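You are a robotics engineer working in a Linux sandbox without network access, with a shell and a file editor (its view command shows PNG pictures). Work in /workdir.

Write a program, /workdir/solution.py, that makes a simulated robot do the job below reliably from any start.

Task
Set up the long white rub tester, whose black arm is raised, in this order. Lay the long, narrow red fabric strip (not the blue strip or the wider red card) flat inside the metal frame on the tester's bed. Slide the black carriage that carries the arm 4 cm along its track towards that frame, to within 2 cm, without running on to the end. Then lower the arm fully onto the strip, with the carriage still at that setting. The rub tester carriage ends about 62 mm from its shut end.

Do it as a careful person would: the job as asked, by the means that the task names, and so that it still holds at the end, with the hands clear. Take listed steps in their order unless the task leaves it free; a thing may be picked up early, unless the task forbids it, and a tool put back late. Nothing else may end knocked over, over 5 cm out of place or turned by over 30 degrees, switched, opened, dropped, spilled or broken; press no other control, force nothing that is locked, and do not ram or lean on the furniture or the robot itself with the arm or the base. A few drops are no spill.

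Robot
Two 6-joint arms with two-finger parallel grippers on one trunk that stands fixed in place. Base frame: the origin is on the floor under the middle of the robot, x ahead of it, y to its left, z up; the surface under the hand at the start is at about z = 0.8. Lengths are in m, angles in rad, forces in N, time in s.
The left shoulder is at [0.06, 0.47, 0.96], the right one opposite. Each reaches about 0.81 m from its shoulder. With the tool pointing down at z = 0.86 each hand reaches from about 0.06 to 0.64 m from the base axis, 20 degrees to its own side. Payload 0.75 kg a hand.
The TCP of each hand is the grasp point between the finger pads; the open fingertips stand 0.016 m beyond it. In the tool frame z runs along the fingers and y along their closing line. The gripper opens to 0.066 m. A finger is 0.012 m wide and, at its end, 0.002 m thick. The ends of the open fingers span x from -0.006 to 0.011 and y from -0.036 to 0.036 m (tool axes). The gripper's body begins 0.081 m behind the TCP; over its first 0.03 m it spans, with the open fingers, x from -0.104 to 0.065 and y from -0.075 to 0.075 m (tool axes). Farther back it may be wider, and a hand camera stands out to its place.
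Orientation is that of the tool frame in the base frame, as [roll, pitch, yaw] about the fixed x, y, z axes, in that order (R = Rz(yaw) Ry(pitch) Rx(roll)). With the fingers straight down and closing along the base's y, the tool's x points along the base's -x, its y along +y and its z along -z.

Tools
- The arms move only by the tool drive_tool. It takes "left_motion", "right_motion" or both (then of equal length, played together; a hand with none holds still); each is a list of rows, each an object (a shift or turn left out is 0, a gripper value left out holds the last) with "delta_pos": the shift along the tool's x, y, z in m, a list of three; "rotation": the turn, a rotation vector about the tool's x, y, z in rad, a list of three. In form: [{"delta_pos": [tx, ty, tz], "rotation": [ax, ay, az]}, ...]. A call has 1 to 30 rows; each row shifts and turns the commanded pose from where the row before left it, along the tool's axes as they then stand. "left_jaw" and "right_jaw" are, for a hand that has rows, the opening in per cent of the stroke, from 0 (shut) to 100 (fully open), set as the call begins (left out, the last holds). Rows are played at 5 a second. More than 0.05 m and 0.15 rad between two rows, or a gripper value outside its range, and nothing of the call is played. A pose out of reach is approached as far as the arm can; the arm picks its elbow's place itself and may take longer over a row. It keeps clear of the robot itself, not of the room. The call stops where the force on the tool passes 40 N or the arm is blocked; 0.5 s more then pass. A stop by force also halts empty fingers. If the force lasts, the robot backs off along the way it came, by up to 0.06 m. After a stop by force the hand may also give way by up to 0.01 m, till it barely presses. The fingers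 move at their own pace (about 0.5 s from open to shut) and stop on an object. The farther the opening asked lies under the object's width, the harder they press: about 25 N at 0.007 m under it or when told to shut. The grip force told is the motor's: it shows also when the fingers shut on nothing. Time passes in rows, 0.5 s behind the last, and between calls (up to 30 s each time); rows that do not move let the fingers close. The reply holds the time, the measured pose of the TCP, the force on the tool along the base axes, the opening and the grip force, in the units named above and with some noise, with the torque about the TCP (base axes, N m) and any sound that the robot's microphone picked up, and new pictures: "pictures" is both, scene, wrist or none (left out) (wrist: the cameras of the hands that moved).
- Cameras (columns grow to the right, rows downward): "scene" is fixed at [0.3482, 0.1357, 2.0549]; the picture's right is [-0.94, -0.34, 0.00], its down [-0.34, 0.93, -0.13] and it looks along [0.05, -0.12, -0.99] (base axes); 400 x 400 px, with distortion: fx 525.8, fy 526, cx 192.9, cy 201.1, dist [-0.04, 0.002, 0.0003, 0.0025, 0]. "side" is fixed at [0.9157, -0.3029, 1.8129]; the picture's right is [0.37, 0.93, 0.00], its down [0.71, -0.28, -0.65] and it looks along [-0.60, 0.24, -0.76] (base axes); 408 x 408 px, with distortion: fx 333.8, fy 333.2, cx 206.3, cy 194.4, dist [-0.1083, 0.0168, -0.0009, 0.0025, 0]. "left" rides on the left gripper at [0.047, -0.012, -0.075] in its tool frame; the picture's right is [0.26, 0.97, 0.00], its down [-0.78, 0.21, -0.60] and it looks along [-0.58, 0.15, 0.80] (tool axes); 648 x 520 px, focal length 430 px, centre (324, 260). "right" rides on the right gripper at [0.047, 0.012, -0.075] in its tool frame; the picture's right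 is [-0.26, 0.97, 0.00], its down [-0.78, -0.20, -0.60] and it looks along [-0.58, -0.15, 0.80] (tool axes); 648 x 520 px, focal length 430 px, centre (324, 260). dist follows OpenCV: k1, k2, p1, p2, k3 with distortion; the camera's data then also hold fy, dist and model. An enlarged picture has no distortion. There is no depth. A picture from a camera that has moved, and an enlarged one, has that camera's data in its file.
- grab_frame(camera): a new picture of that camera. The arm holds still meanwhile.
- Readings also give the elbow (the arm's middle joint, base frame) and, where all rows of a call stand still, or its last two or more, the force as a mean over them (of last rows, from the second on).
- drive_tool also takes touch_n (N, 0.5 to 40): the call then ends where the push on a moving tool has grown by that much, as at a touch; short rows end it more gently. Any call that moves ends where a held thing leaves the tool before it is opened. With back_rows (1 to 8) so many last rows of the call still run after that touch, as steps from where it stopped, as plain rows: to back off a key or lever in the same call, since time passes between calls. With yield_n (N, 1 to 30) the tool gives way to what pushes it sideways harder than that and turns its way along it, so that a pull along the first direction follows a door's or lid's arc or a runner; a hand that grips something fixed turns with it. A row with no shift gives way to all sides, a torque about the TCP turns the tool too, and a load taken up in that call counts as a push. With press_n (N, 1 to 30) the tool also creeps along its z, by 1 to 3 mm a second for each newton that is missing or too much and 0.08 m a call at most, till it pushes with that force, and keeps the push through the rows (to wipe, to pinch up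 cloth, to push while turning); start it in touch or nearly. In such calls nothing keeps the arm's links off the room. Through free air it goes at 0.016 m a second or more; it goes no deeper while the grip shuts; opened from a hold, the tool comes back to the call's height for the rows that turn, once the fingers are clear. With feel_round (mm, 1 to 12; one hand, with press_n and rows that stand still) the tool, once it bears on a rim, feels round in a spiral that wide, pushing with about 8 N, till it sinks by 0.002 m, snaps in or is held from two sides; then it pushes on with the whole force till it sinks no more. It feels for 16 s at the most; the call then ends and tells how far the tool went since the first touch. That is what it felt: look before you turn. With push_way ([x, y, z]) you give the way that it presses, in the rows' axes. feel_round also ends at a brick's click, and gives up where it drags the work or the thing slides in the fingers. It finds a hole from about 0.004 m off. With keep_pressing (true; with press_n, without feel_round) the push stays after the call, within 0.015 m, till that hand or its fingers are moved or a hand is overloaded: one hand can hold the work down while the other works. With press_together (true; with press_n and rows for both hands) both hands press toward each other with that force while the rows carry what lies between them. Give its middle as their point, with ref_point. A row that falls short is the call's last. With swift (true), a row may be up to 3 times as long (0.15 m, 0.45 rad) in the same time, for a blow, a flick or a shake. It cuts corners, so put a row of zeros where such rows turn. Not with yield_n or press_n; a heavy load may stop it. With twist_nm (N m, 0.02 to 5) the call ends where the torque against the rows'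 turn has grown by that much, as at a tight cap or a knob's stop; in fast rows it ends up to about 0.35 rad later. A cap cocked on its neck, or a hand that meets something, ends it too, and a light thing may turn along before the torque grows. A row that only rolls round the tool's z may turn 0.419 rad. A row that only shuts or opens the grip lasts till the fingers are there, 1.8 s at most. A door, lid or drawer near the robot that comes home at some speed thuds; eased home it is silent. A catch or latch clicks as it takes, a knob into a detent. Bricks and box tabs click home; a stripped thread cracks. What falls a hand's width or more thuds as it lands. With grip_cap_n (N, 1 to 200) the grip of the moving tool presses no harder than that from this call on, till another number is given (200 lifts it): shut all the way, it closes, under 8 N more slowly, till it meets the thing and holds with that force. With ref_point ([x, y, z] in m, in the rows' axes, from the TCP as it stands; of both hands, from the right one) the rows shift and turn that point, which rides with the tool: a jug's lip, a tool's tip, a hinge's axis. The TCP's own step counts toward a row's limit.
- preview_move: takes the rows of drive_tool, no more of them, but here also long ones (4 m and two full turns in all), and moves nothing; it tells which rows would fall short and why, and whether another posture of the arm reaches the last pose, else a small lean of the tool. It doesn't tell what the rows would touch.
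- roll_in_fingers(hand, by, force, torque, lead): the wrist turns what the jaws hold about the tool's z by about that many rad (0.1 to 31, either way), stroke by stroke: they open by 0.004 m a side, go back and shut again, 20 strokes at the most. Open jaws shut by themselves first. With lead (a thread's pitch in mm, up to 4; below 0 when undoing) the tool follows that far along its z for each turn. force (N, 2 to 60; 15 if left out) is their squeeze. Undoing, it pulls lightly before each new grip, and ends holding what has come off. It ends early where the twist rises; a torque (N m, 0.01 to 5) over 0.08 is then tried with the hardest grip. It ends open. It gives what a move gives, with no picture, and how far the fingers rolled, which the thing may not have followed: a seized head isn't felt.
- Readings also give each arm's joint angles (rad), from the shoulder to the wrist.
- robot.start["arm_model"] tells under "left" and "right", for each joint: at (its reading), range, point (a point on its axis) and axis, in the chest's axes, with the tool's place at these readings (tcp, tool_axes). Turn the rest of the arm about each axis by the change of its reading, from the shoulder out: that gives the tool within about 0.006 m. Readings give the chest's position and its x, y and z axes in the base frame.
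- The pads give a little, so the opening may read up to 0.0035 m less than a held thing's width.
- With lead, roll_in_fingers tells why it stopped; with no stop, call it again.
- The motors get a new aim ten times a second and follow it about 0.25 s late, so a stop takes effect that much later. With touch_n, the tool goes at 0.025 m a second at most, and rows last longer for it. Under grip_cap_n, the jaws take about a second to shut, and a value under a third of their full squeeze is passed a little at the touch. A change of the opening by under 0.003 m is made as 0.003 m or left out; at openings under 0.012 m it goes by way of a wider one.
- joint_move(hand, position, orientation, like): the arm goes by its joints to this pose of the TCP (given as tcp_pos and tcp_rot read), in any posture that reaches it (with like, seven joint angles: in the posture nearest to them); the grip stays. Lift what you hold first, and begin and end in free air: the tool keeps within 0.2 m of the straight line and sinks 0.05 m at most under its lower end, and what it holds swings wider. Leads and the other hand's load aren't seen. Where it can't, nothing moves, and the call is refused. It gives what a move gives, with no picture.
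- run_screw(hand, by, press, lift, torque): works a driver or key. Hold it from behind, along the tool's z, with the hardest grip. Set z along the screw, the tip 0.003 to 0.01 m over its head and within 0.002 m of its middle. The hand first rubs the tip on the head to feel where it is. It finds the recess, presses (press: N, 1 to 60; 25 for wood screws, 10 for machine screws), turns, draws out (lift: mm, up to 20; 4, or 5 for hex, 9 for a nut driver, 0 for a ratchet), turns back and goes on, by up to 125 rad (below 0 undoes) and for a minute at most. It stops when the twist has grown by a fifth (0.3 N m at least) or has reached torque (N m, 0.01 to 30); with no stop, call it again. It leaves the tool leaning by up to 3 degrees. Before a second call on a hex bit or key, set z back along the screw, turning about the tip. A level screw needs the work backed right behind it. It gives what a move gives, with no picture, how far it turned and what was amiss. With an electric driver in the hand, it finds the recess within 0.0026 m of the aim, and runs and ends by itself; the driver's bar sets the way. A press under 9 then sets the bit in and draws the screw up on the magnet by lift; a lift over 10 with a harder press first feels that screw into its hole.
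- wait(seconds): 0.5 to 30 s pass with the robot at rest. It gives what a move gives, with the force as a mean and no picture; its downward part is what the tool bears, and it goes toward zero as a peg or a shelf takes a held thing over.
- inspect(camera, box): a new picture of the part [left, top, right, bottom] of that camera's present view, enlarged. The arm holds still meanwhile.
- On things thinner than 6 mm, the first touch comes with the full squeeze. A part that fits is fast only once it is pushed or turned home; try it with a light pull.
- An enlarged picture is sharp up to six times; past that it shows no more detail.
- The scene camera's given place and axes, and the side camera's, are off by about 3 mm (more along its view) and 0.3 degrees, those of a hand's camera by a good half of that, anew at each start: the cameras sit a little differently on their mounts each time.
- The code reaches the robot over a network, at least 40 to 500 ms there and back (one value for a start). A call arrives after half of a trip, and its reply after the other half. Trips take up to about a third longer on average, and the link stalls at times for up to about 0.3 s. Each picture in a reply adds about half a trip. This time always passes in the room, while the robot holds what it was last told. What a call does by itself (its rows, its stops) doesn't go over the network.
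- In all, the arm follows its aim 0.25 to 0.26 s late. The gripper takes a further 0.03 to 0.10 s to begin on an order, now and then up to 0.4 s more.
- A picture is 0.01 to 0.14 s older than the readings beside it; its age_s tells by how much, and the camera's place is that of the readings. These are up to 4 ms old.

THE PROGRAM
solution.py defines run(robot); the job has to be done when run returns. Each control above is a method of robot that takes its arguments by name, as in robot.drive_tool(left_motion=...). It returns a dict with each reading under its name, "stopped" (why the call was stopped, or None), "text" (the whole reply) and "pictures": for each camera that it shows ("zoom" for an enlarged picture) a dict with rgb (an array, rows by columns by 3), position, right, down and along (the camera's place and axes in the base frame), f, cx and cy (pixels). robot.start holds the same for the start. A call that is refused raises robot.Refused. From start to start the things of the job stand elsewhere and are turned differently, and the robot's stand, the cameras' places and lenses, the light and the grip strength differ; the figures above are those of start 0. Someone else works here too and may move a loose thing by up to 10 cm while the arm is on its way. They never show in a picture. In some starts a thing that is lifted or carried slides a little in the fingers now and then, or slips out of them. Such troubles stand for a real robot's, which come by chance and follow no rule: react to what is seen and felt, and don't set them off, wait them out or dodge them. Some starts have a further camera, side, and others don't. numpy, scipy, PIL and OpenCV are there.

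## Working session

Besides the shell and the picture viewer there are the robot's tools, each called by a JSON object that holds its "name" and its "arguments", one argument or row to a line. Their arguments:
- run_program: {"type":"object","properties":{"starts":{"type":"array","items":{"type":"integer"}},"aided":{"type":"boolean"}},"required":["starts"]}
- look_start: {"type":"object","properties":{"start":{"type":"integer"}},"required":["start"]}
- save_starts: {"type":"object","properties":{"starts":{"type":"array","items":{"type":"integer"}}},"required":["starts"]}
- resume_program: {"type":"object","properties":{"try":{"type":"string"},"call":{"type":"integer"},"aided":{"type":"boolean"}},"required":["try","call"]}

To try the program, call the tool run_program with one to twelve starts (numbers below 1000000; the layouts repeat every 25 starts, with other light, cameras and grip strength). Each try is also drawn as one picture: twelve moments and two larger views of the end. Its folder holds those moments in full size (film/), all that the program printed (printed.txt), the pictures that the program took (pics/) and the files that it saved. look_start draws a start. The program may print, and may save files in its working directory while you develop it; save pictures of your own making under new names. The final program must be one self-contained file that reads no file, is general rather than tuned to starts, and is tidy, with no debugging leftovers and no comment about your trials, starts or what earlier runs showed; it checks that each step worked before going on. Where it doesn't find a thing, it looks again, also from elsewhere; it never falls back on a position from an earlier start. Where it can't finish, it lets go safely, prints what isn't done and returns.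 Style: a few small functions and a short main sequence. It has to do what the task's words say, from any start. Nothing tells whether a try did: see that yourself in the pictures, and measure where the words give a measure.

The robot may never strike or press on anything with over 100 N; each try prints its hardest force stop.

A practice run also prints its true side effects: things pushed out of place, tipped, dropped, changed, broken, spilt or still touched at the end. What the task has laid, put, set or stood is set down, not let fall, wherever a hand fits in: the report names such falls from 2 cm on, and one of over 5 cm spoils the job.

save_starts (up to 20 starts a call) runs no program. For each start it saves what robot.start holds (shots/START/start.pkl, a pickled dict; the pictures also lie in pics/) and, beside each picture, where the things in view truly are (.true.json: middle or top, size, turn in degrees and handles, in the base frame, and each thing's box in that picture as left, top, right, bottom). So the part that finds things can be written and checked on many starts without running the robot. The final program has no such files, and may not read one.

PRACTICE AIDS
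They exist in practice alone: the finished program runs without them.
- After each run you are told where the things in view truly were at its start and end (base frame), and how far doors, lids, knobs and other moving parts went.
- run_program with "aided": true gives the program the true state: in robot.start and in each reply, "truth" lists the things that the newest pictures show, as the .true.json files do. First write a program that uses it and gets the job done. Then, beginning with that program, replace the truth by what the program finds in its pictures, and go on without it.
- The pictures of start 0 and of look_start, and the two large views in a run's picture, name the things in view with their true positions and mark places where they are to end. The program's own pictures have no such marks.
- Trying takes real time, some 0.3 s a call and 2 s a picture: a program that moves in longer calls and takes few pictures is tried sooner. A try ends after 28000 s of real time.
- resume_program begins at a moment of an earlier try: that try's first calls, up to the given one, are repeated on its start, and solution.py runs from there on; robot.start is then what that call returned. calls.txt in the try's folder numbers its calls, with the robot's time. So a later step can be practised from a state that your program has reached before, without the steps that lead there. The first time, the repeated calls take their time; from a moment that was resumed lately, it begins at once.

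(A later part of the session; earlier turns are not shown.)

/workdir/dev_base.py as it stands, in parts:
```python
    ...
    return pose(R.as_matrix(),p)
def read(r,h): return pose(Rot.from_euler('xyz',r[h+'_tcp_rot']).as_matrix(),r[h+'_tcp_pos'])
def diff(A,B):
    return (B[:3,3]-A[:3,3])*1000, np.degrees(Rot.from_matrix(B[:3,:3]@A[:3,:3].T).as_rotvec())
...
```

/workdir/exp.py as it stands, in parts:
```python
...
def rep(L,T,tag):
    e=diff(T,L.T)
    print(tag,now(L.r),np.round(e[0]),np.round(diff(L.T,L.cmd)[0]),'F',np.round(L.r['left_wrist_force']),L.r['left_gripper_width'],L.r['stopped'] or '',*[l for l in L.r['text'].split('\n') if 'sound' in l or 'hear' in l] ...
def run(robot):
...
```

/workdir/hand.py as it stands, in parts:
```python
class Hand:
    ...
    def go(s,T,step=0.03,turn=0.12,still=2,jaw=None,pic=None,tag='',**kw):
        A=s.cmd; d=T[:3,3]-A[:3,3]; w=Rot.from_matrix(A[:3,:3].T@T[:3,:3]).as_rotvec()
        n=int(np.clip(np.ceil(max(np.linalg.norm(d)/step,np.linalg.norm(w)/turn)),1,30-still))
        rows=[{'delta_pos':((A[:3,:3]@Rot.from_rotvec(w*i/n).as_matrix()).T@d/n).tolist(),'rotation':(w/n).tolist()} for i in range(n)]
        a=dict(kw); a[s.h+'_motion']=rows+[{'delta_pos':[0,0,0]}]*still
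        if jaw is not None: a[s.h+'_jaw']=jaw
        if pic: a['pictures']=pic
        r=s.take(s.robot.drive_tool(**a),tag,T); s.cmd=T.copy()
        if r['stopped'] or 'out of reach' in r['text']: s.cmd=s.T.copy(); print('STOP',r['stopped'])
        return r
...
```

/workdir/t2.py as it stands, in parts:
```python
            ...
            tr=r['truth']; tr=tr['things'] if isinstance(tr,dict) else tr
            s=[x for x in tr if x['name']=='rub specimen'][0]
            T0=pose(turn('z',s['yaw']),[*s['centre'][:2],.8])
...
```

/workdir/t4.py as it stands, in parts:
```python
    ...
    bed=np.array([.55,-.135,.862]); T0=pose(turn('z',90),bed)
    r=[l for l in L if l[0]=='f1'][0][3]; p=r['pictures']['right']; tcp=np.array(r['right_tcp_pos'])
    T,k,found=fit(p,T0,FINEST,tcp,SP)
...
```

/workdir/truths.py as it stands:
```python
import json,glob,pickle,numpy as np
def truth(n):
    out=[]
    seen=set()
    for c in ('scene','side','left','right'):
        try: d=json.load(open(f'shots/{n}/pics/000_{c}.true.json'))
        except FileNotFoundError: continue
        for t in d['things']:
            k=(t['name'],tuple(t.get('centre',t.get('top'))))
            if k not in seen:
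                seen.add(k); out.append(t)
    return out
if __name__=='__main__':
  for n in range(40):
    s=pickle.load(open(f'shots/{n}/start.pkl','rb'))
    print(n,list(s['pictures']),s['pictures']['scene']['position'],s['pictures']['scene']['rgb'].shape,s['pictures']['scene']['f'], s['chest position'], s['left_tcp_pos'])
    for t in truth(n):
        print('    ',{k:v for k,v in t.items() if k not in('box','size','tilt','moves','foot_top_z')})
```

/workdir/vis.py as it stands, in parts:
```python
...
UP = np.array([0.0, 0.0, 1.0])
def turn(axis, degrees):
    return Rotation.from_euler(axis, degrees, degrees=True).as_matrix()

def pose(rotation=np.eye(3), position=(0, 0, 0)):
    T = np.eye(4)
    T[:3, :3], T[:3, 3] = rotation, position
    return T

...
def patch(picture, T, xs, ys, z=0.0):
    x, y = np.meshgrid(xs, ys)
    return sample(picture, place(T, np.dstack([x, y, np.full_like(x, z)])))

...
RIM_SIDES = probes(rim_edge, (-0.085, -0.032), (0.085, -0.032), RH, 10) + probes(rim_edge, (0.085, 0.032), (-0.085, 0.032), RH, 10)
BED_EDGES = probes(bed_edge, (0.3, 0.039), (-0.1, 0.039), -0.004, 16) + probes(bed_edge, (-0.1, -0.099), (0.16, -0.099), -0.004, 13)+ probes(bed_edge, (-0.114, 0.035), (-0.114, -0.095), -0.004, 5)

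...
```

View /workdir/v/a.png

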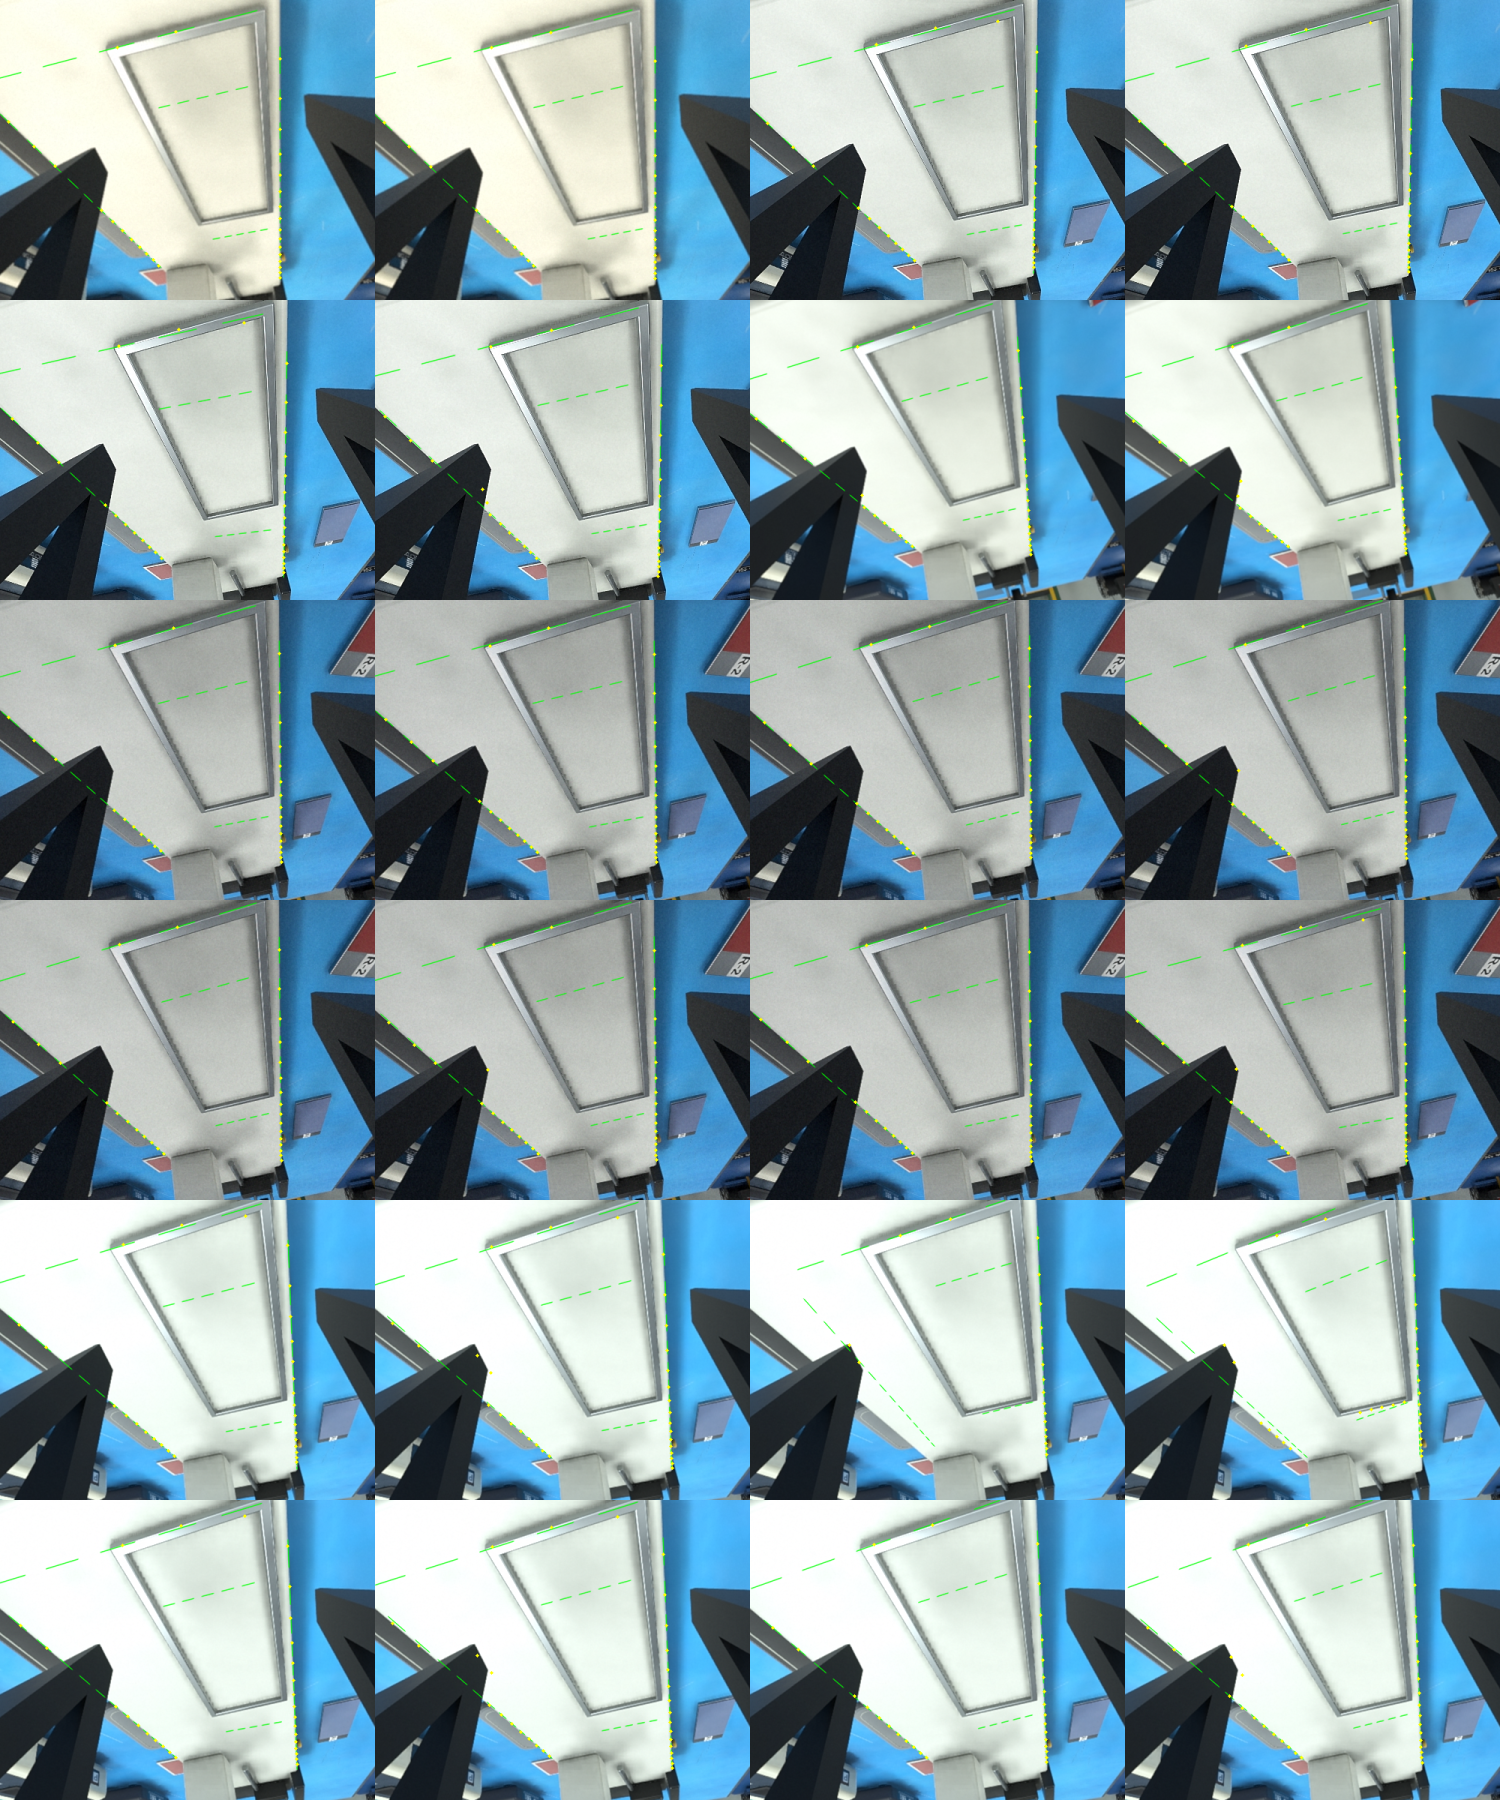

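```bash
cd /workdir; sed -i 's/+ probes(bed_edge, (-0.114, 0.035), (-0.114, -0.095), -0.004, 5)//' vis.py; python3 t4.py | tail -9; python3 - <<'E'
from dv import *
from truths import truth
from vis import *
rat=lambda c:(c[...,0]-c[...,1:].max(-1))/(c[...,0]+20)
o=[];S=[]
for n in range(40):
    st=pickle.load(open(f'shots/{n}/start.pkl','rb')); t=truth(n); s=[x for x in t if x['name']=='rub specimen'][0]
    row=[]
    for cam in('scene','side'):
        p=st['pictures'][cam]
        c=rat(patch(p,pose(turn('z',s['yaw']),s['centre']),np.linspace(-.05,.03,20),np.linspace(-.008,.008,5),.003))
        f=rat(patch(p,np.eye(4),np.linspace(.1,.29,60),np.linspace(-.5,.4,200),.8))
        row+=[np.nanmedian(c),np.nanpercentile(f,97)]
    o.append(row)
    if n<25:S.append((s['centre'],s['yaw']))
o=np.array(o); print('cloth/floor scene,side min',np.nanmin(o,0),'max',np.nanmax(o,0))
rng=np.random.default_rng(0); sh=np.array([.06,-.47,.96])
def need(c,yaw,L):
    best=9
    for h in (yaw,yaw+180):
        h=(h+75)%360-75
        if h>165: continue
        d=np.array([np.cos(np.radians(h)),np.sin(np.radians(h)),0]); l=np.radians(L)
        w=c-.216*np.sin(l)*d+.216*np.cos(l)*UP
        cam=c-.105*d
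        if cam[0]>.485 and cam[1]>-.27: continue
        best=min(best,max(np.linalg.norm(w-sh),np.linalg.norm(w-.085*d+.085*UP-sh)))
    return best
for n,(c,yaw) in enumerate(S):
    c=np.array([*c[:2],.803]); r=[]
    for i in range(300):
        a=rng.uniform(0,6.28); m=c+rng.uniform(.04,.1)*np.array([np.cos(a),np.sin(a),0]); y=yaw+rng.uniform(-20,20)
        ex=.08*abs(np.cos(np.radians(y)))+.025*abs(np.sin(np.radians(y)))
        if m[0]<.33 or m[0]+ex>.5: continue
        r.append([need(m,y,L) for L in(28,38)])
    r=np.array(r); print(n,round(need(c,yaw,28),3),np.round((r>.595).mean(0),2),np.round((r.min(1)>.595).mean(),2),end=' | ')
E
```

```text
1 0.0/30 0.1/30 0.0/30 0.0/30 0.0/30 0.0/30 0.0/30 0.1/30 0.0/30 0.0/30 0.0/30 0.1/30
2 0.0/30 0.0/30 0.0/30 0.0/30 0.1/30 0.1/30 0.0/30 0.0/30 0.0/30 0.1/30 0.0/30 0.0/30
3 0.0/30 0.0/30 0.1/30 0.0/30 0.0/30 0.0/30 0.0/30 0.0/30 0.0/30 0.0/30 0.0/30 0.0/30
4 0.0/30 0.0/30 0.0/30 0.0/30 0.0/30 0.0/30 0.0/30 0.1/30 0.0/30 0.1/30 0.1/30 0.0/30
5 0.0/30 0.1/30 13.9/29 0.0/30 0.1/30 0.1/30 0.1/30 0.1/30 0.0/30 0.0/30 0.0/30 0.0/30
6 0.1/29 0.1/29 0.0/29 0.0/29 0.1/29 0.1/29 0.0/29 0.1/29 0.1/29 0.1/29 0.1/29 0.0/29
9 0.0/30 0.0/30 0.1/30 0.0/30 0.0/30 0.0/30 0.0/30 0.0/30 0.0/30 0.0/30 0.0/30 0.0/30
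10 0.0/29 0.0/29 0.0/29 0.0/29 0.0/29 0.1/29 0.1/29 0.0/29 0.1/29 0.0/29 0.1/29 0.0/29
1 96
cloth/floor scene,side min [0.5172 0.1251 0.4517 0.0601] max [0.6094 0.2819 0.5648 0.234 ]
0 0.458 [0. 0.] 0.0 | 1 0.389 [0. 0.] 0.0 | 2 0.373 [0. 0.] 0.0 | 3 0.331 [0. 0.] 0.0 | 4 0.365 [0. 0.] 0.0 | 5 0.338 [0. 0.] 0.0 | 6 0.357 [0. 0.] 0.0 | 7 0.459 [0. 0.] 0.0 | 8 0.41 [0. 0.] 0.0 | 9 0.506 [0. 0.] 0.0 | 10 0.402 [0. 0.] 0.0 | 11 0.462 [0.01 0.01] 0.01 | 12 0.539 [0.11 0.01] 0.01 | 13 0.345 [0. 0.] 0.0 | 14 0.398 [0. 0.] 0.0 | 15 0.378 [0. 0.] 0.0 | 16 0.341 [0. 0.] 0.0 | 17 0.382 [0. 0.] 0.0 | 18 0.462 [0. 0.] 0.0 | 19 0.37 [0. 0.] 0.0 | 20 0.341 [0. 0.] 0.0 | 21 0.376 [0. 0.] 0.0 | 22 0.527 [0.06 0.06] 0.06 | 23 0.424 [0. 0.] 0.0 | 24 0.463 [0. 0.] 0.0 | 
```

```bash
cd /workdir; cat > core.py <<'E'
"""Set up the rub tester: lay the red strip in the frame, slide the carriage, lower the arm.

Poses are 4 x 4 matrices, lengths are in metres and angles in degrees.
Tester axes: origin on the bed in the middle of the frame, x towards the carriage, z up.
Strip axes: origin in the middle of its underside, x towards its label, z up.
"""
import cv2
import numpy as np
from scipy.ndimage import gaussian_filter1d
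from scipy.optimize import least_squares
from scipy.spatial.transform import Rotation

UP = np.array([0.0, 0.0, 1.0])
BENCH, BED = 0.800, 0.862               # heights above the floor
STRIP = np.array([0.160, 0.050])        # length and width
FRAME = np.array([0.166, 0.056])        # inside length and width
CLOTH_MIDDLE = -0.010                   # the label takes up one end of the strip
SHUT_REAR, HINGE_AHEAD = 0.4446, 0.017  # carriage: x of its rear face when shut, and from there to the hinge
HINGE_HEIGHT, RAISED = 0.042, 49.0
SETTING, SETTING_SLACK = 0.062, 0.020   # where the carriage is to stand, from its shut end
FINGERTIP = np.array([0.006, 0.0, 0.016])  # lowest corner of a leaning finger, in tool axes
STROKE, WRIST, REACH = 0.066, 0.2, 0.585


class Setback(Exception):
    """A step did not work."""


# ---------------------------------------------------------------- geometry

def turn(axis, degrees):
    return Rotation.from_euler(axis, degrees, degrees=True).as_matrix()


def pose(position=(0, 0, 0), rotation=np.eye(3)):
    T = np.eye(4)
    T[:3, :3], T[:3, 3] = rotation, position
    return T


def place(T, points):
    return np.asarray(points, float) @ T[:3, :3].T + T[:3, 3]


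def heading(T):
    return np.degrees(np.arctan2(T[1, 0], T[0, 0]))


def leaning(tip, yaw, lean):
    """Tool pose with the fingertips at tip, pointing down and leaning ahead along yaw."""
    return pose(tip, turn("z", yaw) @ turn("y", 180 - lean)) @ pose(-FINGERTIP)


def over_tester(tester, point, margin=0.0):
    x, y, _ = place(np.linalg.inv(tester), point)
    return -0.114 - margin < x < 0.495 + margin and -0.1 - margin < y < 0.04 + margin


# ---------------------------------------------------------------- pictures

def project(picture, points):
    ray = np.asarray(points) - picture["position"]
    depth = np.maximum(ray @ picture["along"], 1e-3)
    x, y = ray @ picture["right"] / depth, ray @ picture["down"] / depth
    k1, k2, p1, p2, k3 = picture.get("dist", (0,) * 5)
    r = x * x + y * y
    k = 1 + r * (k1 + r * (k2 + r * k3))
    x, y = x * k + 2 * p1 * x * y + p2 * (r + 2 * x * x), y * k + p1 * (r + 2 * y * y) + 2 * p2 * x * y
    return np.stack([picture["cx"] + picture["f"] * x, picture["cy"] + picture.get("fy", picture["f"]) * y], -1)


def sample(picture, points):
    """The colours at a grid of points; NaN where the picture ends."""
    pixels = np.float32(np.clip(project(picture, points), -9, 9999))
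    return cv2.remap(np.float32(picture["rgb"]), pixels, None, cv2.INTER_LINEAR, borderValue=(np.nan,) * 3)


def patch(picture, T, xs, ys, z):
    """The picture laid flat on the plane at height z of the axes T: a row for each y."""
    x, y = np.meshgrid(xs, ys)
    return sample(picture, place(T, np.dstack([x, y, np.full_like(x, z)])))


def grab(robot, camera):
    return robot.grab_frame(camera=camera)["pictures"][camera]


def enlarge(robot, camera, picture, point, radius):
    """A new, enlarged picture of what lies within radius of a point that the camera's picture shows."""
    size = np.array(picture["rgb"].shape[1::-1])
    half = min(radius * picture["f"] / np.linalg.norm(point - picture["position"]), size.min() / 2)
    middle = np.clip(project(picture, point), half, size - half)
    box = [int(side) for side in (*(middle - half), *(middle + half))]
    return robot.inspect(camera=camera, box=box)["pictures"]["zoom"]


def redness(rgb):
    return np.clip((rgb[..., 0] - rgb[..., 1:].max(-1)) / (rgb[..., 0] + 20), 0, 1)


# ---------------------------------------------------------------- fitting outlines
# A detector scores a colour profile that runs outwards across an edge; over 1 counts as found.

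FINE = 4             # profile samples per pixel
MARGIN = 10 * FINE   # samples at each end of a profile that only feed the filters


def slope(profile, pixels):
    return np.nan_to_num(gaussian_filter1d(profile, pixels * FINE, order=1) * FINE)


def cloth_edge(rgb, step):
    return -slope(np.minimum(redness(rgb), 0.4), 1) / 0.025


def bed_edge(rgb, step):
    return -slope(rgb[:, 0], 1) / 15


def rim_edge(rgb, step):
    """The last sharp rise to the bare bed, where the rim hides its own shadow."""
    light = np.log(rgb.mean(1) + 10)
    rise = (slope(light, 0.7) - slope(light, 2.5)) / 0.01
    rise[:MARGIN] = rise[-MARGIN:] = 0
    peak = (rise > max(1, 0.4 * rise.max())) & (rise >= np.roll(rise, 1)) & (rise > np.roll(rise, -1))
    return peak * np.arange(len(rise))


def rim_band(rgb, step):
    """The rim from above: a band between two thin dark lines."""
    blur, half = 0.0006 / step, round(0.0025 / step)
    line = gaussian_filter1d(np.log(rgb.mean(1) + 10), blur, order=2, truncate=6) * blur ** 2 / 0.005
    line = np.maximum(np.nan_to_num(line), 0)
    return np.sqrt(np.roll(line, half) * np.roll(line, -half))


def edge(detector, start, end, z, pieces):
    """An edge in short pieces (detector, middle, direction); the outside lies to its right."""
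    start, end = np.array([*start, z]), np.array([*end, z])
    return [(detector, start + (end - start) * (i + 0.5) / pieces, (end - start) / pieces) for i in range(pieces)]


def rectangle(detector, x0, x1, y, z):
    corners = [(x0, -y), (x1, -y), (x1, y), (x0, y), (x0, -y)]
    return sum((edge(detector, a, b, z, n) for a, b, n in zip(corners, corners[1:], (8, 4, 8, 4))), [])


CLOTH = rectangle(cloth_edge, CLOTH_MIDDLE - 0.069, CLOTH_MIDDLE + 0.069, 0.024, 0.006)
RIM_TOP = rectangle(rim_band, -0.085, 0.085, 0.030, 0.003)
RIM_ENDS = (edge(rim_edge, (0.087, -0.028), (0.087, 0.028), 0.003, 5)
            + edge(rim_edge, (-0.083, -0.024), (-0.083, 0.024), 0.003, 5))
RIM_SIDES = (edge(rim_edge, (-0.085, -0.032), (0.085, -0.032), 0.003, 10)
             + edge(rim_edge, (0.085, 0.032), (-0.085, 0.032), 0.003, 10))
BED_SIDES = (edge(bed_edge, (0.3, 0.039), (-0.1, 0.039), -0.004, 16)
             + edge(bed_edge, (-0.1, -0.099), (0.16, -0.099), -0.004, 13))

# Stages of a fit: which edges to look for, and how far from where they are expected.
STRIP_FIT = [(CLOTH, reach) for reach in (0.024, 0.012, 0.004, 0.002)]
FRAME_FROM_ABOVE = [(RIM_TOP, reach) for reach in (0.012, 0.004, 0.002)]
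FRAME_FROM_HAND = [(BED_SIDES, 0.03), (BED_SIDES, 0.012), (BED_SIDES + RIM_ENDS, 0.025),
                   (BED_SIDES + RIM_ENDS, 0.01), (RIM_ENDS + RIM_SIDES, 0.003), (RIM_ENDS + RIM_SIDES, 0.002)]

# How far a guess may be off: turns about x, y, z in rad, then shifts along them.
FLAT = np.array([0, 0, 0.05, 0.02, 0.02, 0])
LOOSE = np.array([0.05, 0.05, 0.05, 0.012, 0.012, 0.008])
CLOSE = np.array([0.015, 0.015, 0.03, 0.005, 0.005, 0.003])


def trace(picture, T, edges, reach):
    """For each piece of edge found near its expected place: its middle, direction and line of sight."""
    found = []
    for detector, middle, piece in edges:
        out = np.cross(piece, UP) / np.linalg.norm(piece)
        a, b, c = project(picture, place(T, [middle, middle + 0.001 * out, middle + 0.01 * piece]))
        pixels_per_mm = abs(np.linalg.det([b - a, c - a])) / (np.linalg.norm(c - a) + 1e-9)
        step = 0.001 / FINE / np.clip(pixels_per_mm, 0.1, 10)
        count = max(int(reach / step), 2 * FINE) + MARGIN
        offsets = np.arange(-count, count + 1) * step
        grid = middle + np.linspace(-0.4, 0.4, 15)[:, None, None] * piece + offsets[:, None] * out
        score = detector(sample(picture, place(T, grid)).mean(0), step)
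        score[:MARGIN] = score[-MARGIN:] = 0
        if score.max() > 1:
            ray = place(T, middle + offsets[score.argmax()] * out) - picture["position"]
            found.append((middle, piece, ray / np.linalg.norm(ray)))
    return np.reshape(found, (-1, 3, 3))


def fit(picture, guess, stages, spread, needed):
    """The pose near guess whose edges match the picture; None if fewer pieces than needed do."""
    def moved(x):
        return pose(guess[:3, 3] + x[3:] * spread[3:],
                    Rotation.from_rotvec(x[:3] * spread[:3]).as_matrix() @ guess[:3, :3])

    def pixels_off(x):
        T = moved(x)
        normal = np.cross(place(T, found[:, 0]) - picture["position"], found[:, 1] @ T[:3, :3].T)
        return np.sum(normal * found[:, 2], 1) / np.linalg.norm(normal, axis=1) * picture["f"]

    x = np.zeros(6)
    for edges, reach in stages:
        found = trace(picture, moved(x), edges, reach)
        x = least_squares(lambda x: np.r_[np.arcsinh(pixels_off(x) / (1 + 300 * reach)), 0.5 * x], x).x
    return moved(x) if np.sum(np.abs(pixels_off(x)) < 2) >= needed else None


# ---------------------------------------------------------------- finding things

def fixed_cameras(robot):
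    return [camera for camera in ("scene", "side") if camera in robot.start["pictures"]]


def guess_tester(picture):
    """Best match of a long white bed with a black end, on a darker bench."""
    cell = 0.003
    xs, ys = np.arange(-0.45, 0.65, cell), np.arange(-0.35, 0.35, cell)
    x, y = np.meshgrid(np.arange(-45, 170) * cell, np.arange(-40, 21) * cell)
    white = (x > -0.114) & (x < 0.382) & (y > -0.1) & (y < 0.04)
    template = np.float32(white - white.mean())
    matches = []
    for yaw in np.arange(50, 131, 2.0):
        axes = pose((0.55, -0.1, BED), turn("z", yaw))
        light = np.nan_to_num(patch(picture, axes, xs, ys, 0).min(-1))
        _, score, _, (i, j) = cv2.minMaxLoc(cv2.matchTemplate(light, template, cv2.TM_CCORR))
        matches.append((score, axes @ pose((xs[i] - x[0, 0], ys[j] - y[0, 0], 0))))
    return max(matches, key=lambda match: match[0])[1]


class Tester:
    """The rub tester as one fixed camera sees it."""

    def __init__(self, robot):
        self.robot = robot
        for self.camera in fixed_cameras(robot) * 2:
            self.view = grab(robot, self.camera)
            guess = guess_tester(self.view)
            self.pose = fit(self.close_up(guess[:3, 3]), guess, FRAME_FROM_ABOVE, FLAT, 17)
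            if self.pose is not None:
                return
        raise Setback("the tester's frame is not to be seen")

    def close_up(self, point):
        return enlarge(self.robot, self.camera, self.view, point, 0.13)

    def carriage(self):
        """The carriage's distance from its shut end, read from where it hides the shiny rod."""
        picture = self.close_up(place(self.pose, (0.4, -0.03, 0)))
        xs = np.arange(0.472, 0.32, -0.001)
        rod = patch(picture, self.pose, xs, np.linspace(-0.036, -0.028, 9), 0.009).mean(-1).max(0)
        plate = np.median(patch(picture, self.pose, xs[:20], np.linspace(-0.07, -0.05, 9), 0))
        shine = np.median(rod[:20])
        hidden = np.convolve(rod < (shine + plate) / 2, np.ones(15), "valid") == 15
        if not (shine > plate + 25 and hidden.any()):
            raise Setback("the carriage is not to be seen")
        x, (cx, _, cz) = xs[hidden.argmax()], place(np.linalg.inv(self.pose), picture["position"])
        return SHUT_REAR - (x - max(x - cx, 0) * 0.016 / cz)

    def holds_strip(self):
        """Whether all four corners of the red strip lie inside the frame."""
        picture = self.close_up(self.pose[:3, 3])
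        for yaw in (0, 180):
            strip = fit(picture, self.pose @ pose(rotation=turn("z", yaw)), STRIP_FIT[1:], FLAT, 16)
            if strip is not None:
                corners = [(x * STRIP[0] / 2, y * STRIP[1] / 2, 0) for x in (-1, 1) for y in (-1, 1)]
                corners = place(np.linalg.inv(self.pose) @ with_label_ahead(picture, strip), corners)
                if np.all(np.abs(corners[:, :2]) < FRAME / 2 - 0.0003):
                    return True
        return False

    def arm_is_down(self):
        """Whether the black arm lies along the red strip, as far as its middle."""
        picture = self.close_up(self.pose[:3, 3])
        bar = patch(picture, self.pose, np.linspace(-0.005, 0.05, 20), np.linspace(-0.003, 0.003, 3), 0.047)
        return np.mean((redness(bar) < 0.2) & (bar.max(-1) < 140)) > 0.7


def with_label_ahead(picture, strip):
    """The strip's pose, turned about the cloth's middle if the printed label shows at its other end."""
    def print_contrast(T):
        label = patch(picture, T, np.linspace(0.063, 0.077, 15), np.linspace(-0.009, 0.009, 19), 0.006)
        return np.nan_to_num(np.abs(np.diff(label.min(-1), axis=0))).mean()
    return max(strip, strip @ pose((2 * CLOTH_MIDDLE, 0, 0), turn("z", 180)), key=print_contrast)


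def guess_strips(picture, tester):
    """Poses of the red patches of the cloth's size, on the bench or on the tester."""
    cell = 0.002
    xs, ys = np.arange(0.2, 0.8, cell), np.arange(-0.6, 0.5, cell)
    for z in (BENCH, BED):
        red = np.uint8(redness(patch(picture, pose(), xs, ys, z + 0.006)) > 0.37)
        red = cv2.morphologyEx(red, cv2.MORPH_CLOSE, np.ones((13, 13), np.uint8))
        for contour in cv2.findContours(red, cv2.RETR_EXTERNAL, cv2.CHAIN_APPROX_SIMPLE)[0]:
            (i, j), (a, b), angle = cv2.minAreaRect(contour)
            middle = (xs[0] + i * cell, ys[0] + j * cell, z)
            if (0.11 < max(a, b) * cell < 0.16 and 0.03 < min(a, b) * cell < 0.06
                    and over_tester(tester.pose, middle) == (z == BED)):
                yield pose(middle, turn("z", angle + 90 * (b > a))) @ pose((-CLOTH_MIDDLE, 0, 0))


def find_strip(robot, hand, tester):
    """The red strip's pose, from a fixed camera or else from the hand's."""
    for camera in fixed_cameras(robot) + [hand.side]:
        if camera == hand.side:
            hand.drive(tester.pose @ leaning((-0.17, 0.17, 0.24), 0, 5))
        picture = grab(robot, camera)
        for guess in guess_strips(picture, tester):
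            close = enlarge(robot, camera, picture, guess[:3, 3], 0.13)
            strip = fit(close, guess, STRIP_FIT, LOOSE if camera == hand.side else FLAT, 16)
            if strip is not None:
                return with_label_ahead(close, strip)
    raise Setback("the red strip is not to be seen")


# ---------------------------------------------------------------- moving

class Hand:
    """One arm. Rows go on from its aim, which the soft joints trail, so both are kept."""

    def __init__(self, robot, side):
        self.robot, self.side = robot, side
        self.read(robot.start)
        self.home = self.aim = self.pose
        self.shoulder = np.array(robot.start["chest position"]) + (0.06, 0.47 if side == "left" else -0.47, 0)

    def read(self, reply):
        rotation = Rotation.from_euler("xyz", reply[self.side + "_tcp_rot"]).as_matrix()
        self.pose = pose(reply[self.side + "_tcp_pos"], rotation)
        self.width = reply[self.side + "_gripper_width"]

    def drive(self, aim, pace=0.03, opening=None):
        """Move the aim in a straight line, by pace a row; the fingers go to the opening meanwhile."""
        shift = aim[:3, 3] - self.aim[:3, 3]
        swing = Rotation.from_matrix(self.aim[:3, :3].T @ aim[:3, :3]).as_rotvec()
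        n = int(np.clip(np.ceil(max(np.linalg.norm(shift) / pace, np.linalg.norm(swing) / 0.11)), 1, 28))
        axes = [self.aim[:3, :3] @ Rotation.from_rotvec(swing * i / n).as_matrix() for i in range(n)]
        rows = [{"delta_pos": (R.T @ shift / n).tolist(), "rotation": (swing / n).tolist()} for R in axes]
        order = {self.side + "_motion": rows + [{"delta_pos": [0, 0, 0]}] * 2}
        if opening is not None:
            order[self.side + "_jaw"] = 100 * opening / STROKE
        reply = self.robot.drive_tool(**order)
        self.read(reply)
        self.aim = self.pose if reply["stopped"] or "out of reach" in reply["text"] else aim
        if reply["stopped"]:
            raise Setback(reply["stopped"])

    def settle(self, goal, tries=1, pace=0.01, lift=0.008):
        """Bring the hand itself to a goal nearby, by aiming off by the lag that it shows."""
        for _ in range(tries):
            lag = np.clip(self.aim[:3, 3] - self.pose[:3, 3], -0.012, (0.012, 0.012, lift))
            twist = Rotation.from_matrix(self.aim[:3, :3] @ self.pose[:3, :3].T).as_rotvec()
            self.drive(pose(goal[:3, 3] + lag, Rotation.from_rotvec(0.7 * twist).as_matrix() @ goal[:3, :3]), pace)
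            if np.linalg.norm(goal[:3, 3] - self.pose[:3, 3]) < 0.0015:
                break

    def shift(self, by, pace=0.01):
        self.drive(pose(by) @ self.aim, pace)

    def grip(self, opening):
        self.drive(self.aim, opening=opening)

    def look(self):
        return grab(self.robot, self.side)

    def park(self):
        """Rise clear of the tester, then go back to the starting pose."""
        self.shift(UP * max(BED + 0.14 - self.aim[2, 3], 0), 0.02)
        self.drive(self.home, 0.04)


# ---------------------------------------------------------------- the strip

STAND_OFF = [(-0.09, 0, 0.09), (-0.03, 0, 0.045), (-0.005, 0, 0.018)]  # fingertips on the way in


def plan_grip(hand, strip, tester):
    """Which way round (0 or 180) and with what lean to take the strip so that the arm reaches it."""
    def strain(plan):
        yaw, lean = plan
        axes = strip @ pose(rotation=turn("z", yaw))
        wrists = [place(axes @ leaning(tip, 0, lean), (0, 0, -WRIST)) for tip in (STAND_OFF[0], (0, 0, 0))]
        stretch = max(np.linalg.norm(wrist - hand.shoulder) for wrist in wrists)
        cramped = strip[2, 3] < BED - 0.02 and over_tester(tester.pose, place(axes, (-0.105, 0, 0)), 0.025)
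        twisted = not -80 < heading(axes) < 170
        return 2 * twisted + cramped + 20 * max(stretch - REACH, 0) + lean / 100 + stretch / 10
    return min(((yaw, lean) for yaw in (0, 180) for lean in (28, 33, 38)), key=strain)


def sight_frame(hand, tester, lean):
    """The frame's pose in the hand's own readings, which differ a little from the room's."""
    frame = tester.pose
    hand.drive(frame @ leaning((-0.1, 0, 0.14), 0, lean), 0.04, STROKE)
    views = zip(STAND_OFF, (FRAME_FROM_HAND, FRAME_FROM_HAND[3:], FRAME_FROM_HAND[3:]), (LOOSE, CLOSE, CLOSE), (22, 15, 13))
    for tip, stages, spread, needed in views:
        hand.settle(frame @ leaning(tip, 0, lean), pace=0.02)
        frame = fit(hand.look(), frame, stages, spread, needed)
        if frame is None:
            raise Setback("the hand's camera does not make out the frame")
    return frame


def held_strip(hand, expected):
    """The strip's pose in tool axes, seen between the fingers."""
    strip = None
    if abs(hand.width - STRIP[1]) < 0.006:
        strip = fit(hand.look(), hand.pose @ expected, STRIP_FIT, LOOSE, 10)
    if strip is None:
        raise Setback("the strip is not in the fingers")
    return np.linalg.inv(hand.pose) @ strip


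def pick_up(hand, strip, yaw, lean):
    """Take the strip by the middle of its long sides; returns its pose in tool axes."""
    def hand_at(tip):
        return strip @ pose(rotation=turn("z", yaw)) @ leaning(tip, 0, lean)

    on_tester = strip[2, 3] > BED - 0.02
    hand.shift(UP * max(BED + 0.12 - hand.aim[2, 3], 0), 0.02)
    hand.drive(hand_at((-0.09, 0, BED + 0.12 - strip[2, 3])), 0.04, STROKE)
    for tip, spread, needed in zip(STAND_OFF, (LOOSE, CLOSE, CLOSE), (16, 12, 11)):
        hand.settle(hand_at(tip), pace=0.02)
        strip = fit(hand.look(), strip, STRIP_FIT, spread, needed)
        if strip is None:
            raise Setback("the strip is not where it was")
    hand.settle(hand_at((-0.003, 0, 0.008)))
    hand.settle(hand_at((-0.003, 0, 0.002 if on_tester else -0.002)), 2)
    expected = np.linalg.inv(hand_at((-0.003, 0, 0)))@ strip
    hand.grip(0)
    hand.shift(UP * 0.04)
    return held_strip(hand, expected)


def lay_down(hand, frame, held):
    """Carry the held strip over the frame, lower it in and let go."""
    yaw = 0 if held[0, 0] < 0 else 180

    def hand_at(height):
        return frame @ pose(UP * height, turn("z", yaw)) @ np.linalg.inv(held)

    hand.shift(UP * max(BED + 0.07 - hand.aim[2, 3], 0), 0.015)
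    hand.drive(hand_at(0.06), 0.02)
    for height in (0.035, 0.02, 0.011, 0.006):
        hand.settle(hand_at(height))
        held = held_strip(hand, held)
    hand.settle(hand_at(0.0))
    hand.grip(STRIP[1] + 0.005)
    hand.shift(UP * 0.045, 0.005)
    hand.grip(STROKE)


def lay_strip(robot, hand, tester):
    """Returns the frame's pose in the hand's readings."""
    frame, trouble = None, "it does not lie inside the frame"
    for _ in range(6):
        try:
            strip = find_strip(robot, hand, tester)
            yaw, lean = plan_grip(hand, strip, tester)
            if frame is None:
                frame = sight_frame(hand, tester, lean)
            lay_down(hand, frame, pick_up(hand, strip, yaw, lean))
        except Setback as setback:
            trouble = setback
            print("Trying the strip again:", setback)
            hand.grip(STROKE)
        hand.park()
        if frame is not None and tester.holds_strip():
            return frame
    raise Setback(trouble)


# ---------------------------------------------------------------- the carriage and the arm

def slide_carriage(hand, tester, axes):
    """Push the carriage's rear face with shut fingers until it stands at its setting."""
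    def behind(setting, back=0.0, above=0.0):
        return axes @ leaning((SHUT_REAR - setting + back, -0.005, 0.015 + above), 180, 35)

    now, pushed_to = tester.carriage(), SETTING - 0.003
    for _ in range(4):
        if now > SETTING - 0.004:
            break
        hand.drive(behind(now, 0.06, 0.09), 0.04, 0)
        hand.drive(behind(now, 0.035, 0.02), 0.02)
        hand.settle(behind(now, 0.025), 2)
        hand.settle(behind((now + pushed_to) / 2 - 0.005), pace=0.005)
        hand.settle(behind(pushed_to), pace=0.005)
        hand.drive(behind(pushed_to, 0.05, 0.05), 0.015)
        hand.drive(behind(pushed_to, 0.1, 0.18) @ pose((0, 0.16, 0)), 0.04)
        now = tester.carriage()
        pushed_to += min(SETTING - now, 0.015)
    if abs(now - SETTING) > SETTING_SLACK - 0.005:
        raise Setback(f"the carriage stands at {now * 1000:.0f} mm")
    return now


def lower_arm(hand, tester, axes, setting):
    """Take the arm from the side, between a finger above and one below, and guide it round its hinge."""
    side_on = turn("x", 18) @ turn("z", -20) @ np.array([[1.0, 0, 0], [0, 0, -1], [0, 1, 0]])

    def on_bar(angle, back=0.0):
        hinge = pose((SHUT_REAR - HINGE_AHEAD - setting, 0, HINGE_HEIGHT), turn("y", angle))
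        return axes @ hinge @ pose((-0.27, 0, 0), side_on) @ pose((0, 0, 0.007 - back))

    hand.drive(axes @ leaning((0.285, 0.15, 0.225), -90, 30), 0.04, STROKE)
    hand.drive(on_bar(RAISED, 0.11))
    hand.drive(on_bar(RAISED, 0.045), 0.02)
    hand.settle(on_bar(RAISED, 0.035), 2)
    hand.settle(on_bar(RAISED), 3)
    hand.grip(0)
    if not 0.006 < hand.width < 0.022:
        raise Setback("the fingers missed the arm")
    across = axes[:3, 1]
    for angle in (46, 42, 37, 31, 25, 18, 11, 6, 3, 1.5, 0, -1.5, -3, -4.5):
        if angle == 6:
            setting += np.clip(SETTING - tester.carriage(), -0.012, 0.012)
        goal = on_bar(angle)
        goal[:3, 3] += across * (across @ (hand.pose[:3, 3] - goal[:3, 3]))  # the hinge allows no sideways move
        height = hand.pose[2, 3]
        hand.settle(goal, pace=0.006, lift=0.02)
        if angle < 3 and height - hand.pose[2, 3] < 0.002 and hand.pose[2, 3] > goal[2, 3] + 0.003:
            break
    resting = hand.pose
    hand.drive(pose(UP * 0.012) @ resting, opening=0.04)
    hand.settle(pose(UP * 0.004) @ resting, 4, lift=0.035)
    for _ in range(2):
        hand.shift(0.025 * across + 0.013 * UP, 0.006)
    hand.shift(0.06 * across + 0.08 * UP, 0.02)
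    hand.drive(axes @ leaning((0.285, 0.15, 0.225), -90, 30), 0.04)


def run(robot):
    left, right = Hand(robot, "left"), Hand(robot, "right")
    to_do = ["lay the strip in the frame", "slide the carriage", "lower the arm"]
    try:
        tester = Tester(robot)
        frame = lay_strip(robot, right, tester)
        to_do.pop(0)
        axes = pose(np.r_[0.6 * frame[:2, 3] + 0.4 * tester.pose[:2, 3], BED], tester.pose[:3, :3])
        setting = slide_carriage(left, tester, axes)
        to_do.pop(0)
        lower_arm(left, tester, axes, setting)
        left.park()
        print(tester.holds_strip(), tester.carriage(), tester.arm_is_down())
    except Setback as setback:
        print(f"Not done: {', '.join(to_do)} ({setback}).")
E
cat > devtail.py <<'E'


# ---- development recorder
import pickle, sys
_LOG = []
def _note(*a): _LOG.append(('note', a)); open('notes.txt', 'a').write(' '.join(str(x) for x in a) + '\n')
np.set_printoptions(precision=1, suppress=True, linewidth=200)
class _Proxy:
    def __init__(s, robot): s._r = robot; s.start = robot.start; s.Refused = robot.Refused
    def __getattr__(s, name):
        f = getattr(s._r, name)
        def call(**k):
            r = f(**k); _LOG.append((name, {a: b for a, b in k.items() if 'motion' not in a}, r)); return r
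        return call
def _rel(A, B): return np.round((B[:3,3]-A[:3,3])*1000,1), np.round(np.degrees(Rotation.from_matrix(B[:3,:3]@A[:3,:3].T).as_rotvec()),1)
_fit = fit
def fit(picture, guess, stages, spread, needed):
    T = _fit(picture, guess, stages, spread, needed)
    U = T if T is not None else _fit(picture, guess, stages, spread, 0)
    n = len(trace(picture, U, *stages[-1]))
    _LOG.append(('fit', picture, guess, U, sys._getframe(1).f_code.co_name))
    _note('   fit', sys._getframe(1).f_code.co_name, 'OK' if T is not None else 'FAILED', n, 'at', U[:3,3]*1000, round(heading(U),1), 'moved', *_rel(guess, U))
    return T
_drive = Hand.drive
def _d(s, aim, pace=0.03, opening=None):
    try: _drive(s, aim, pace, opening)
    finally:
        r = _LOG[-1][2]; f = sys._getframe(1); names = []
        goal = f.f_locals.get('goal', aim) if f.f_code.co_name == 'settle' else aim
        while f.f_code.co_name in ('settle', 'shift', 'grip'): f = f.f_back
        tr = r.get('truth') or []; tr = tr['things'] if isinstance(tr, dict) else tr
        _note(sum(l[0] not in ('note','fit') for l in _LOG), s.side[0], f.f_code.co_name, f.f_lineno, 't', r['t'], np.round(goal[:3,3]*1000), 'miss', *_rel(goal, s.pose), 'F', np.round(r[s.side+'_wrist_force']), 'w', round(s.width*1000,1), r['stopped'] or '',
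              *[l for l in r['text'].split('\n') if 'sound' in l or 'hear' in l or 'reach' in l])
Hand.drive = _d
_carriage = Tester.carriage
def _c(s):
    v = _carriage(s); _note('   carriage', round(v*1000,1)); return v
Tester.carriage = _c
_run = run
def run(robot):
    try: _run(_Proxy(robot))
    finally: pickle.dump(_LOG, open('log.pkl', 'wb'))
E
cat > t5.py <<'E'
from core import *
import core,pickle,time
from truths import truth
np.set_printoptions(precision=1,suppress=True)
class TT: pass
for cam in('scene','side'):
  print(cam)
  for n in range(40):
    st=pickle.load(open(f'shots/{n}/start.pkl','rb')); t=truth(n); p=st['pictures'][cam]
    bed=np.array([x for x in t if x['name']=='rub tester bed'][0]['top']); s=[x for x in t if x['name']=='rub specimen'][0]
    t0=time.time(); G=guess_tester(p); T=TT(); T.pose=G
    gs=list(guess_strips(p,T))
    print(n,np.round((G[:2,3]-bed[:2])*1000),round(heading(G)),[(np.round((place(g,(-.01,0,0))-s['centre'])[:2]*1000+10*np.array([np.cos(np.radians(s['yaw'])),np.sin(np.radians(s['yaw']))])).tolist(),round((heading(g)-s['yaw']+90)%180-90)) for g in gs],end=' | ' if n%3<2 else '\n')
  print(time.time()-t0)
E
python3 t5.py
```

```text
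scene
0 [-4. -7.] 90 [([-4.0, -4.0], 0)] | 1 [ 2. -4.] 90 [([2.0, -4.0], 1)] | 2 [ 5. -7.] 90 [([3.0, -5.0], 0)]
3 [ -7. -13.] 90 [([-12.0, -10.0], 1)] | 4 [-4. -4.] 90 [([-4.0, -1.0], 1)] | 5 [5. 2.] 90 [([7.0, 4.0], -3)]
6 [-7. -4.] 90 [([-6.0, -2.0], 0)] | 7 [ -4. -10.] 90 [([-3.0, -9.0], 0)] | 8 [5. 2.] 90 [([6.0, 7.0], -1)]
9 [  5. -10.] 90 [([5.0, -8.0], 0)] | 10 [-1. -4.] 90 [([-0.0, -3.0], 0)] | 11 [-1. -7.] 90 [([-1.0, -5.0], 0)]
12 [-1. -3.] 90 [([1.0, 1.0], 0)] | 13 [ 11. -10.] 90 [([9.0, -8.0], 1)] | 14 [5. 5.] 90 [([6.0, 6.0], 1)]
15 [-4. -7.] 90 [([-5.0, -4.0], 0)] | 16 [-1. -4.] 90 [([2.0, -1.0], 0)] | 17 [-1. -1.] 90 [([-2.0, 0.0], 0)]
18 [-1. -1.] 90 [([-1.0, 0.0], 0)] | 19 [-7. -1.] 90 [([-6.0, -3.0], 1)] | 20 [-4.  2.] 90 [([-3.0, 3.0], 1)]
21 [-7.  2.] 90 [([-6.0, 6.0], 0)] | 22 [ -1. -10.] 90 [([-2.0, -7.0], 0)] | 23 [-1. -4.] 90 [([-2.0, -2.0], 0)]
24 [-1. -1.] 90 [([-3.0, 3.0], 0)] | 25 [-4. -7.] 90 [([-2.0, -5.0], 0)] | 26 [ -4. -10.] 90 [([-4.0, -8.0], 0)]
27 [ 2. -4.] 90 [([2.0, -3.0], 0)] | 28 [-13. -13.] 90 [([-15.0, -9.0], 1)] | 29 [ 2. -7.] 90 [([1.0, -7.0], 1)]
30 [ -1. -13.] 90 [([-3.0, -11.0], 0)] | 31 [-7. -7.] 90 [([-9.0, -4.0], 0)] | 32 [-1. -1.] 90 [([-3.0, 1.0], 0)]
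33 [-1. -1.] 90 [([-1.0, 2.0], -1)] | 34 [ 5. -1.] 90 [([4.0, 1.0], 1)] | 35 [ 2. -4.] 90 [([1.0, -3.0], 0)]
36 [ 2. -1.] 90 [([2.0, 2.0], 0)] | 37 [2. 0.] 90 [([1.0, 1.0], 0)] | 38 [-10.  -7.] 90 [([-11.0, -3.0], 2)]
39 [  5. -10.] 90 [([5.0, -6.0], 0)] | 0.5774979591369629
side
0 [ 2. -4.] 90 [([-1.0, -1.0], 0)] | 1 [ 2. -4.] 90 [([4.0, -8.0], 1)] | 2 [ 2. -4.] 90 [([3.0, 1.0], 0)]
3 [  4. -35.] 104 [([0.0, 0.0], 1)] | 4 [-1. -4.] 90 [([-3.0, -3.0], 1)] | 5 [ 2. -4.] 90 [([1.0, -4.0], 0)]
6 [ 2. -1.] 90 [([-0.0, 2.0], 0)] | 7 [ -4. -10.] 90 [([-7.0, -6.0], 1)] | 8 [ 2. -1.] 90 [([-4.0, -0.0], -1)]
9 [ 2. -1.] 90 [([2.0, 0.0], 0)] | 10 [-4. -1.] 90 [([-8.0, 2.0], 0)] | 11 [-4. -7.] 90 [([-10.0, -5.0], 0)]
12 [ 2. -6.] 90 [([-0.0, -2.0], 0)] | 13 [ 2. -7.] 90 [([-1.0, -5.0], 2)] | 14 [ 2. -1.] 90 [([-1.0, -1.0], 0)]
15 [ 9. -4.] 92 [([-3.0, 0.0], 0)] | 16 [ 2. -1.] 90 [([3.0, -0.0], 0)] | 17 [2. 2.] 90 [([3.0, 1.0], 0)]
18 [-4. -1.] 90 [([-6.0, 2.0], 0)] | 19 [-1. -7.] 90 [([1.0, 3.0], 1)] | 20 [-4. -4.] 90 [([-1.0, -5.0], 0)]
21 [ 2. -7.] 90 [([-2.0, -4.0], 0)] | 22 [ 2. -4.] 90 [([1.0, -2.0], 0)] | 23 [ 2. -1.] 90 [([5.0, 0.0], 0)]
24 [ 2. -1.] 90 [([-0.0, -1.0], 0)] | 25 [ 2. -1.] 90 [] | 26 [-1. -4.] 90 [([-1.0, -2.0], 0)]
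27 [2. 2.] 90 [([2.0, 5.0], 0)] | 28 [ 5. -1.] 90 [([4.0, -0.0], 1)] | 29 [-7. -4.] 90 [([-4.0, 3.0], 1)]
30 [ -1. -16.] 90 [([-5.0, -1.0], 0)] | 31 [ 5. -1.] 90 [([4.0, 1.0], 0)] | 32 [-4. -1.] 90 [([-5.0, -0.0], 2)]
33 [ 2. -1.] 90 [([-2.0, 1.0], -1)] | 34 [ 10. -13.] 92 [([1.0, 1.0], 0)] | 35 [ 5. -7.] 90 [([6.0, -6.0], 0)]
36 [ 2. -4.] 90 [([-1.0, -1.0], 0)] | 37 [ 5. -3.] 90 [([5.0, 0.0], 0)] | 38 [-4. -4.] 90 [([-1.0, -1.0], 2)]
39 [2. 5.] 90 [([2.0, 7.0], 0)] | 0.5091252326965332
```

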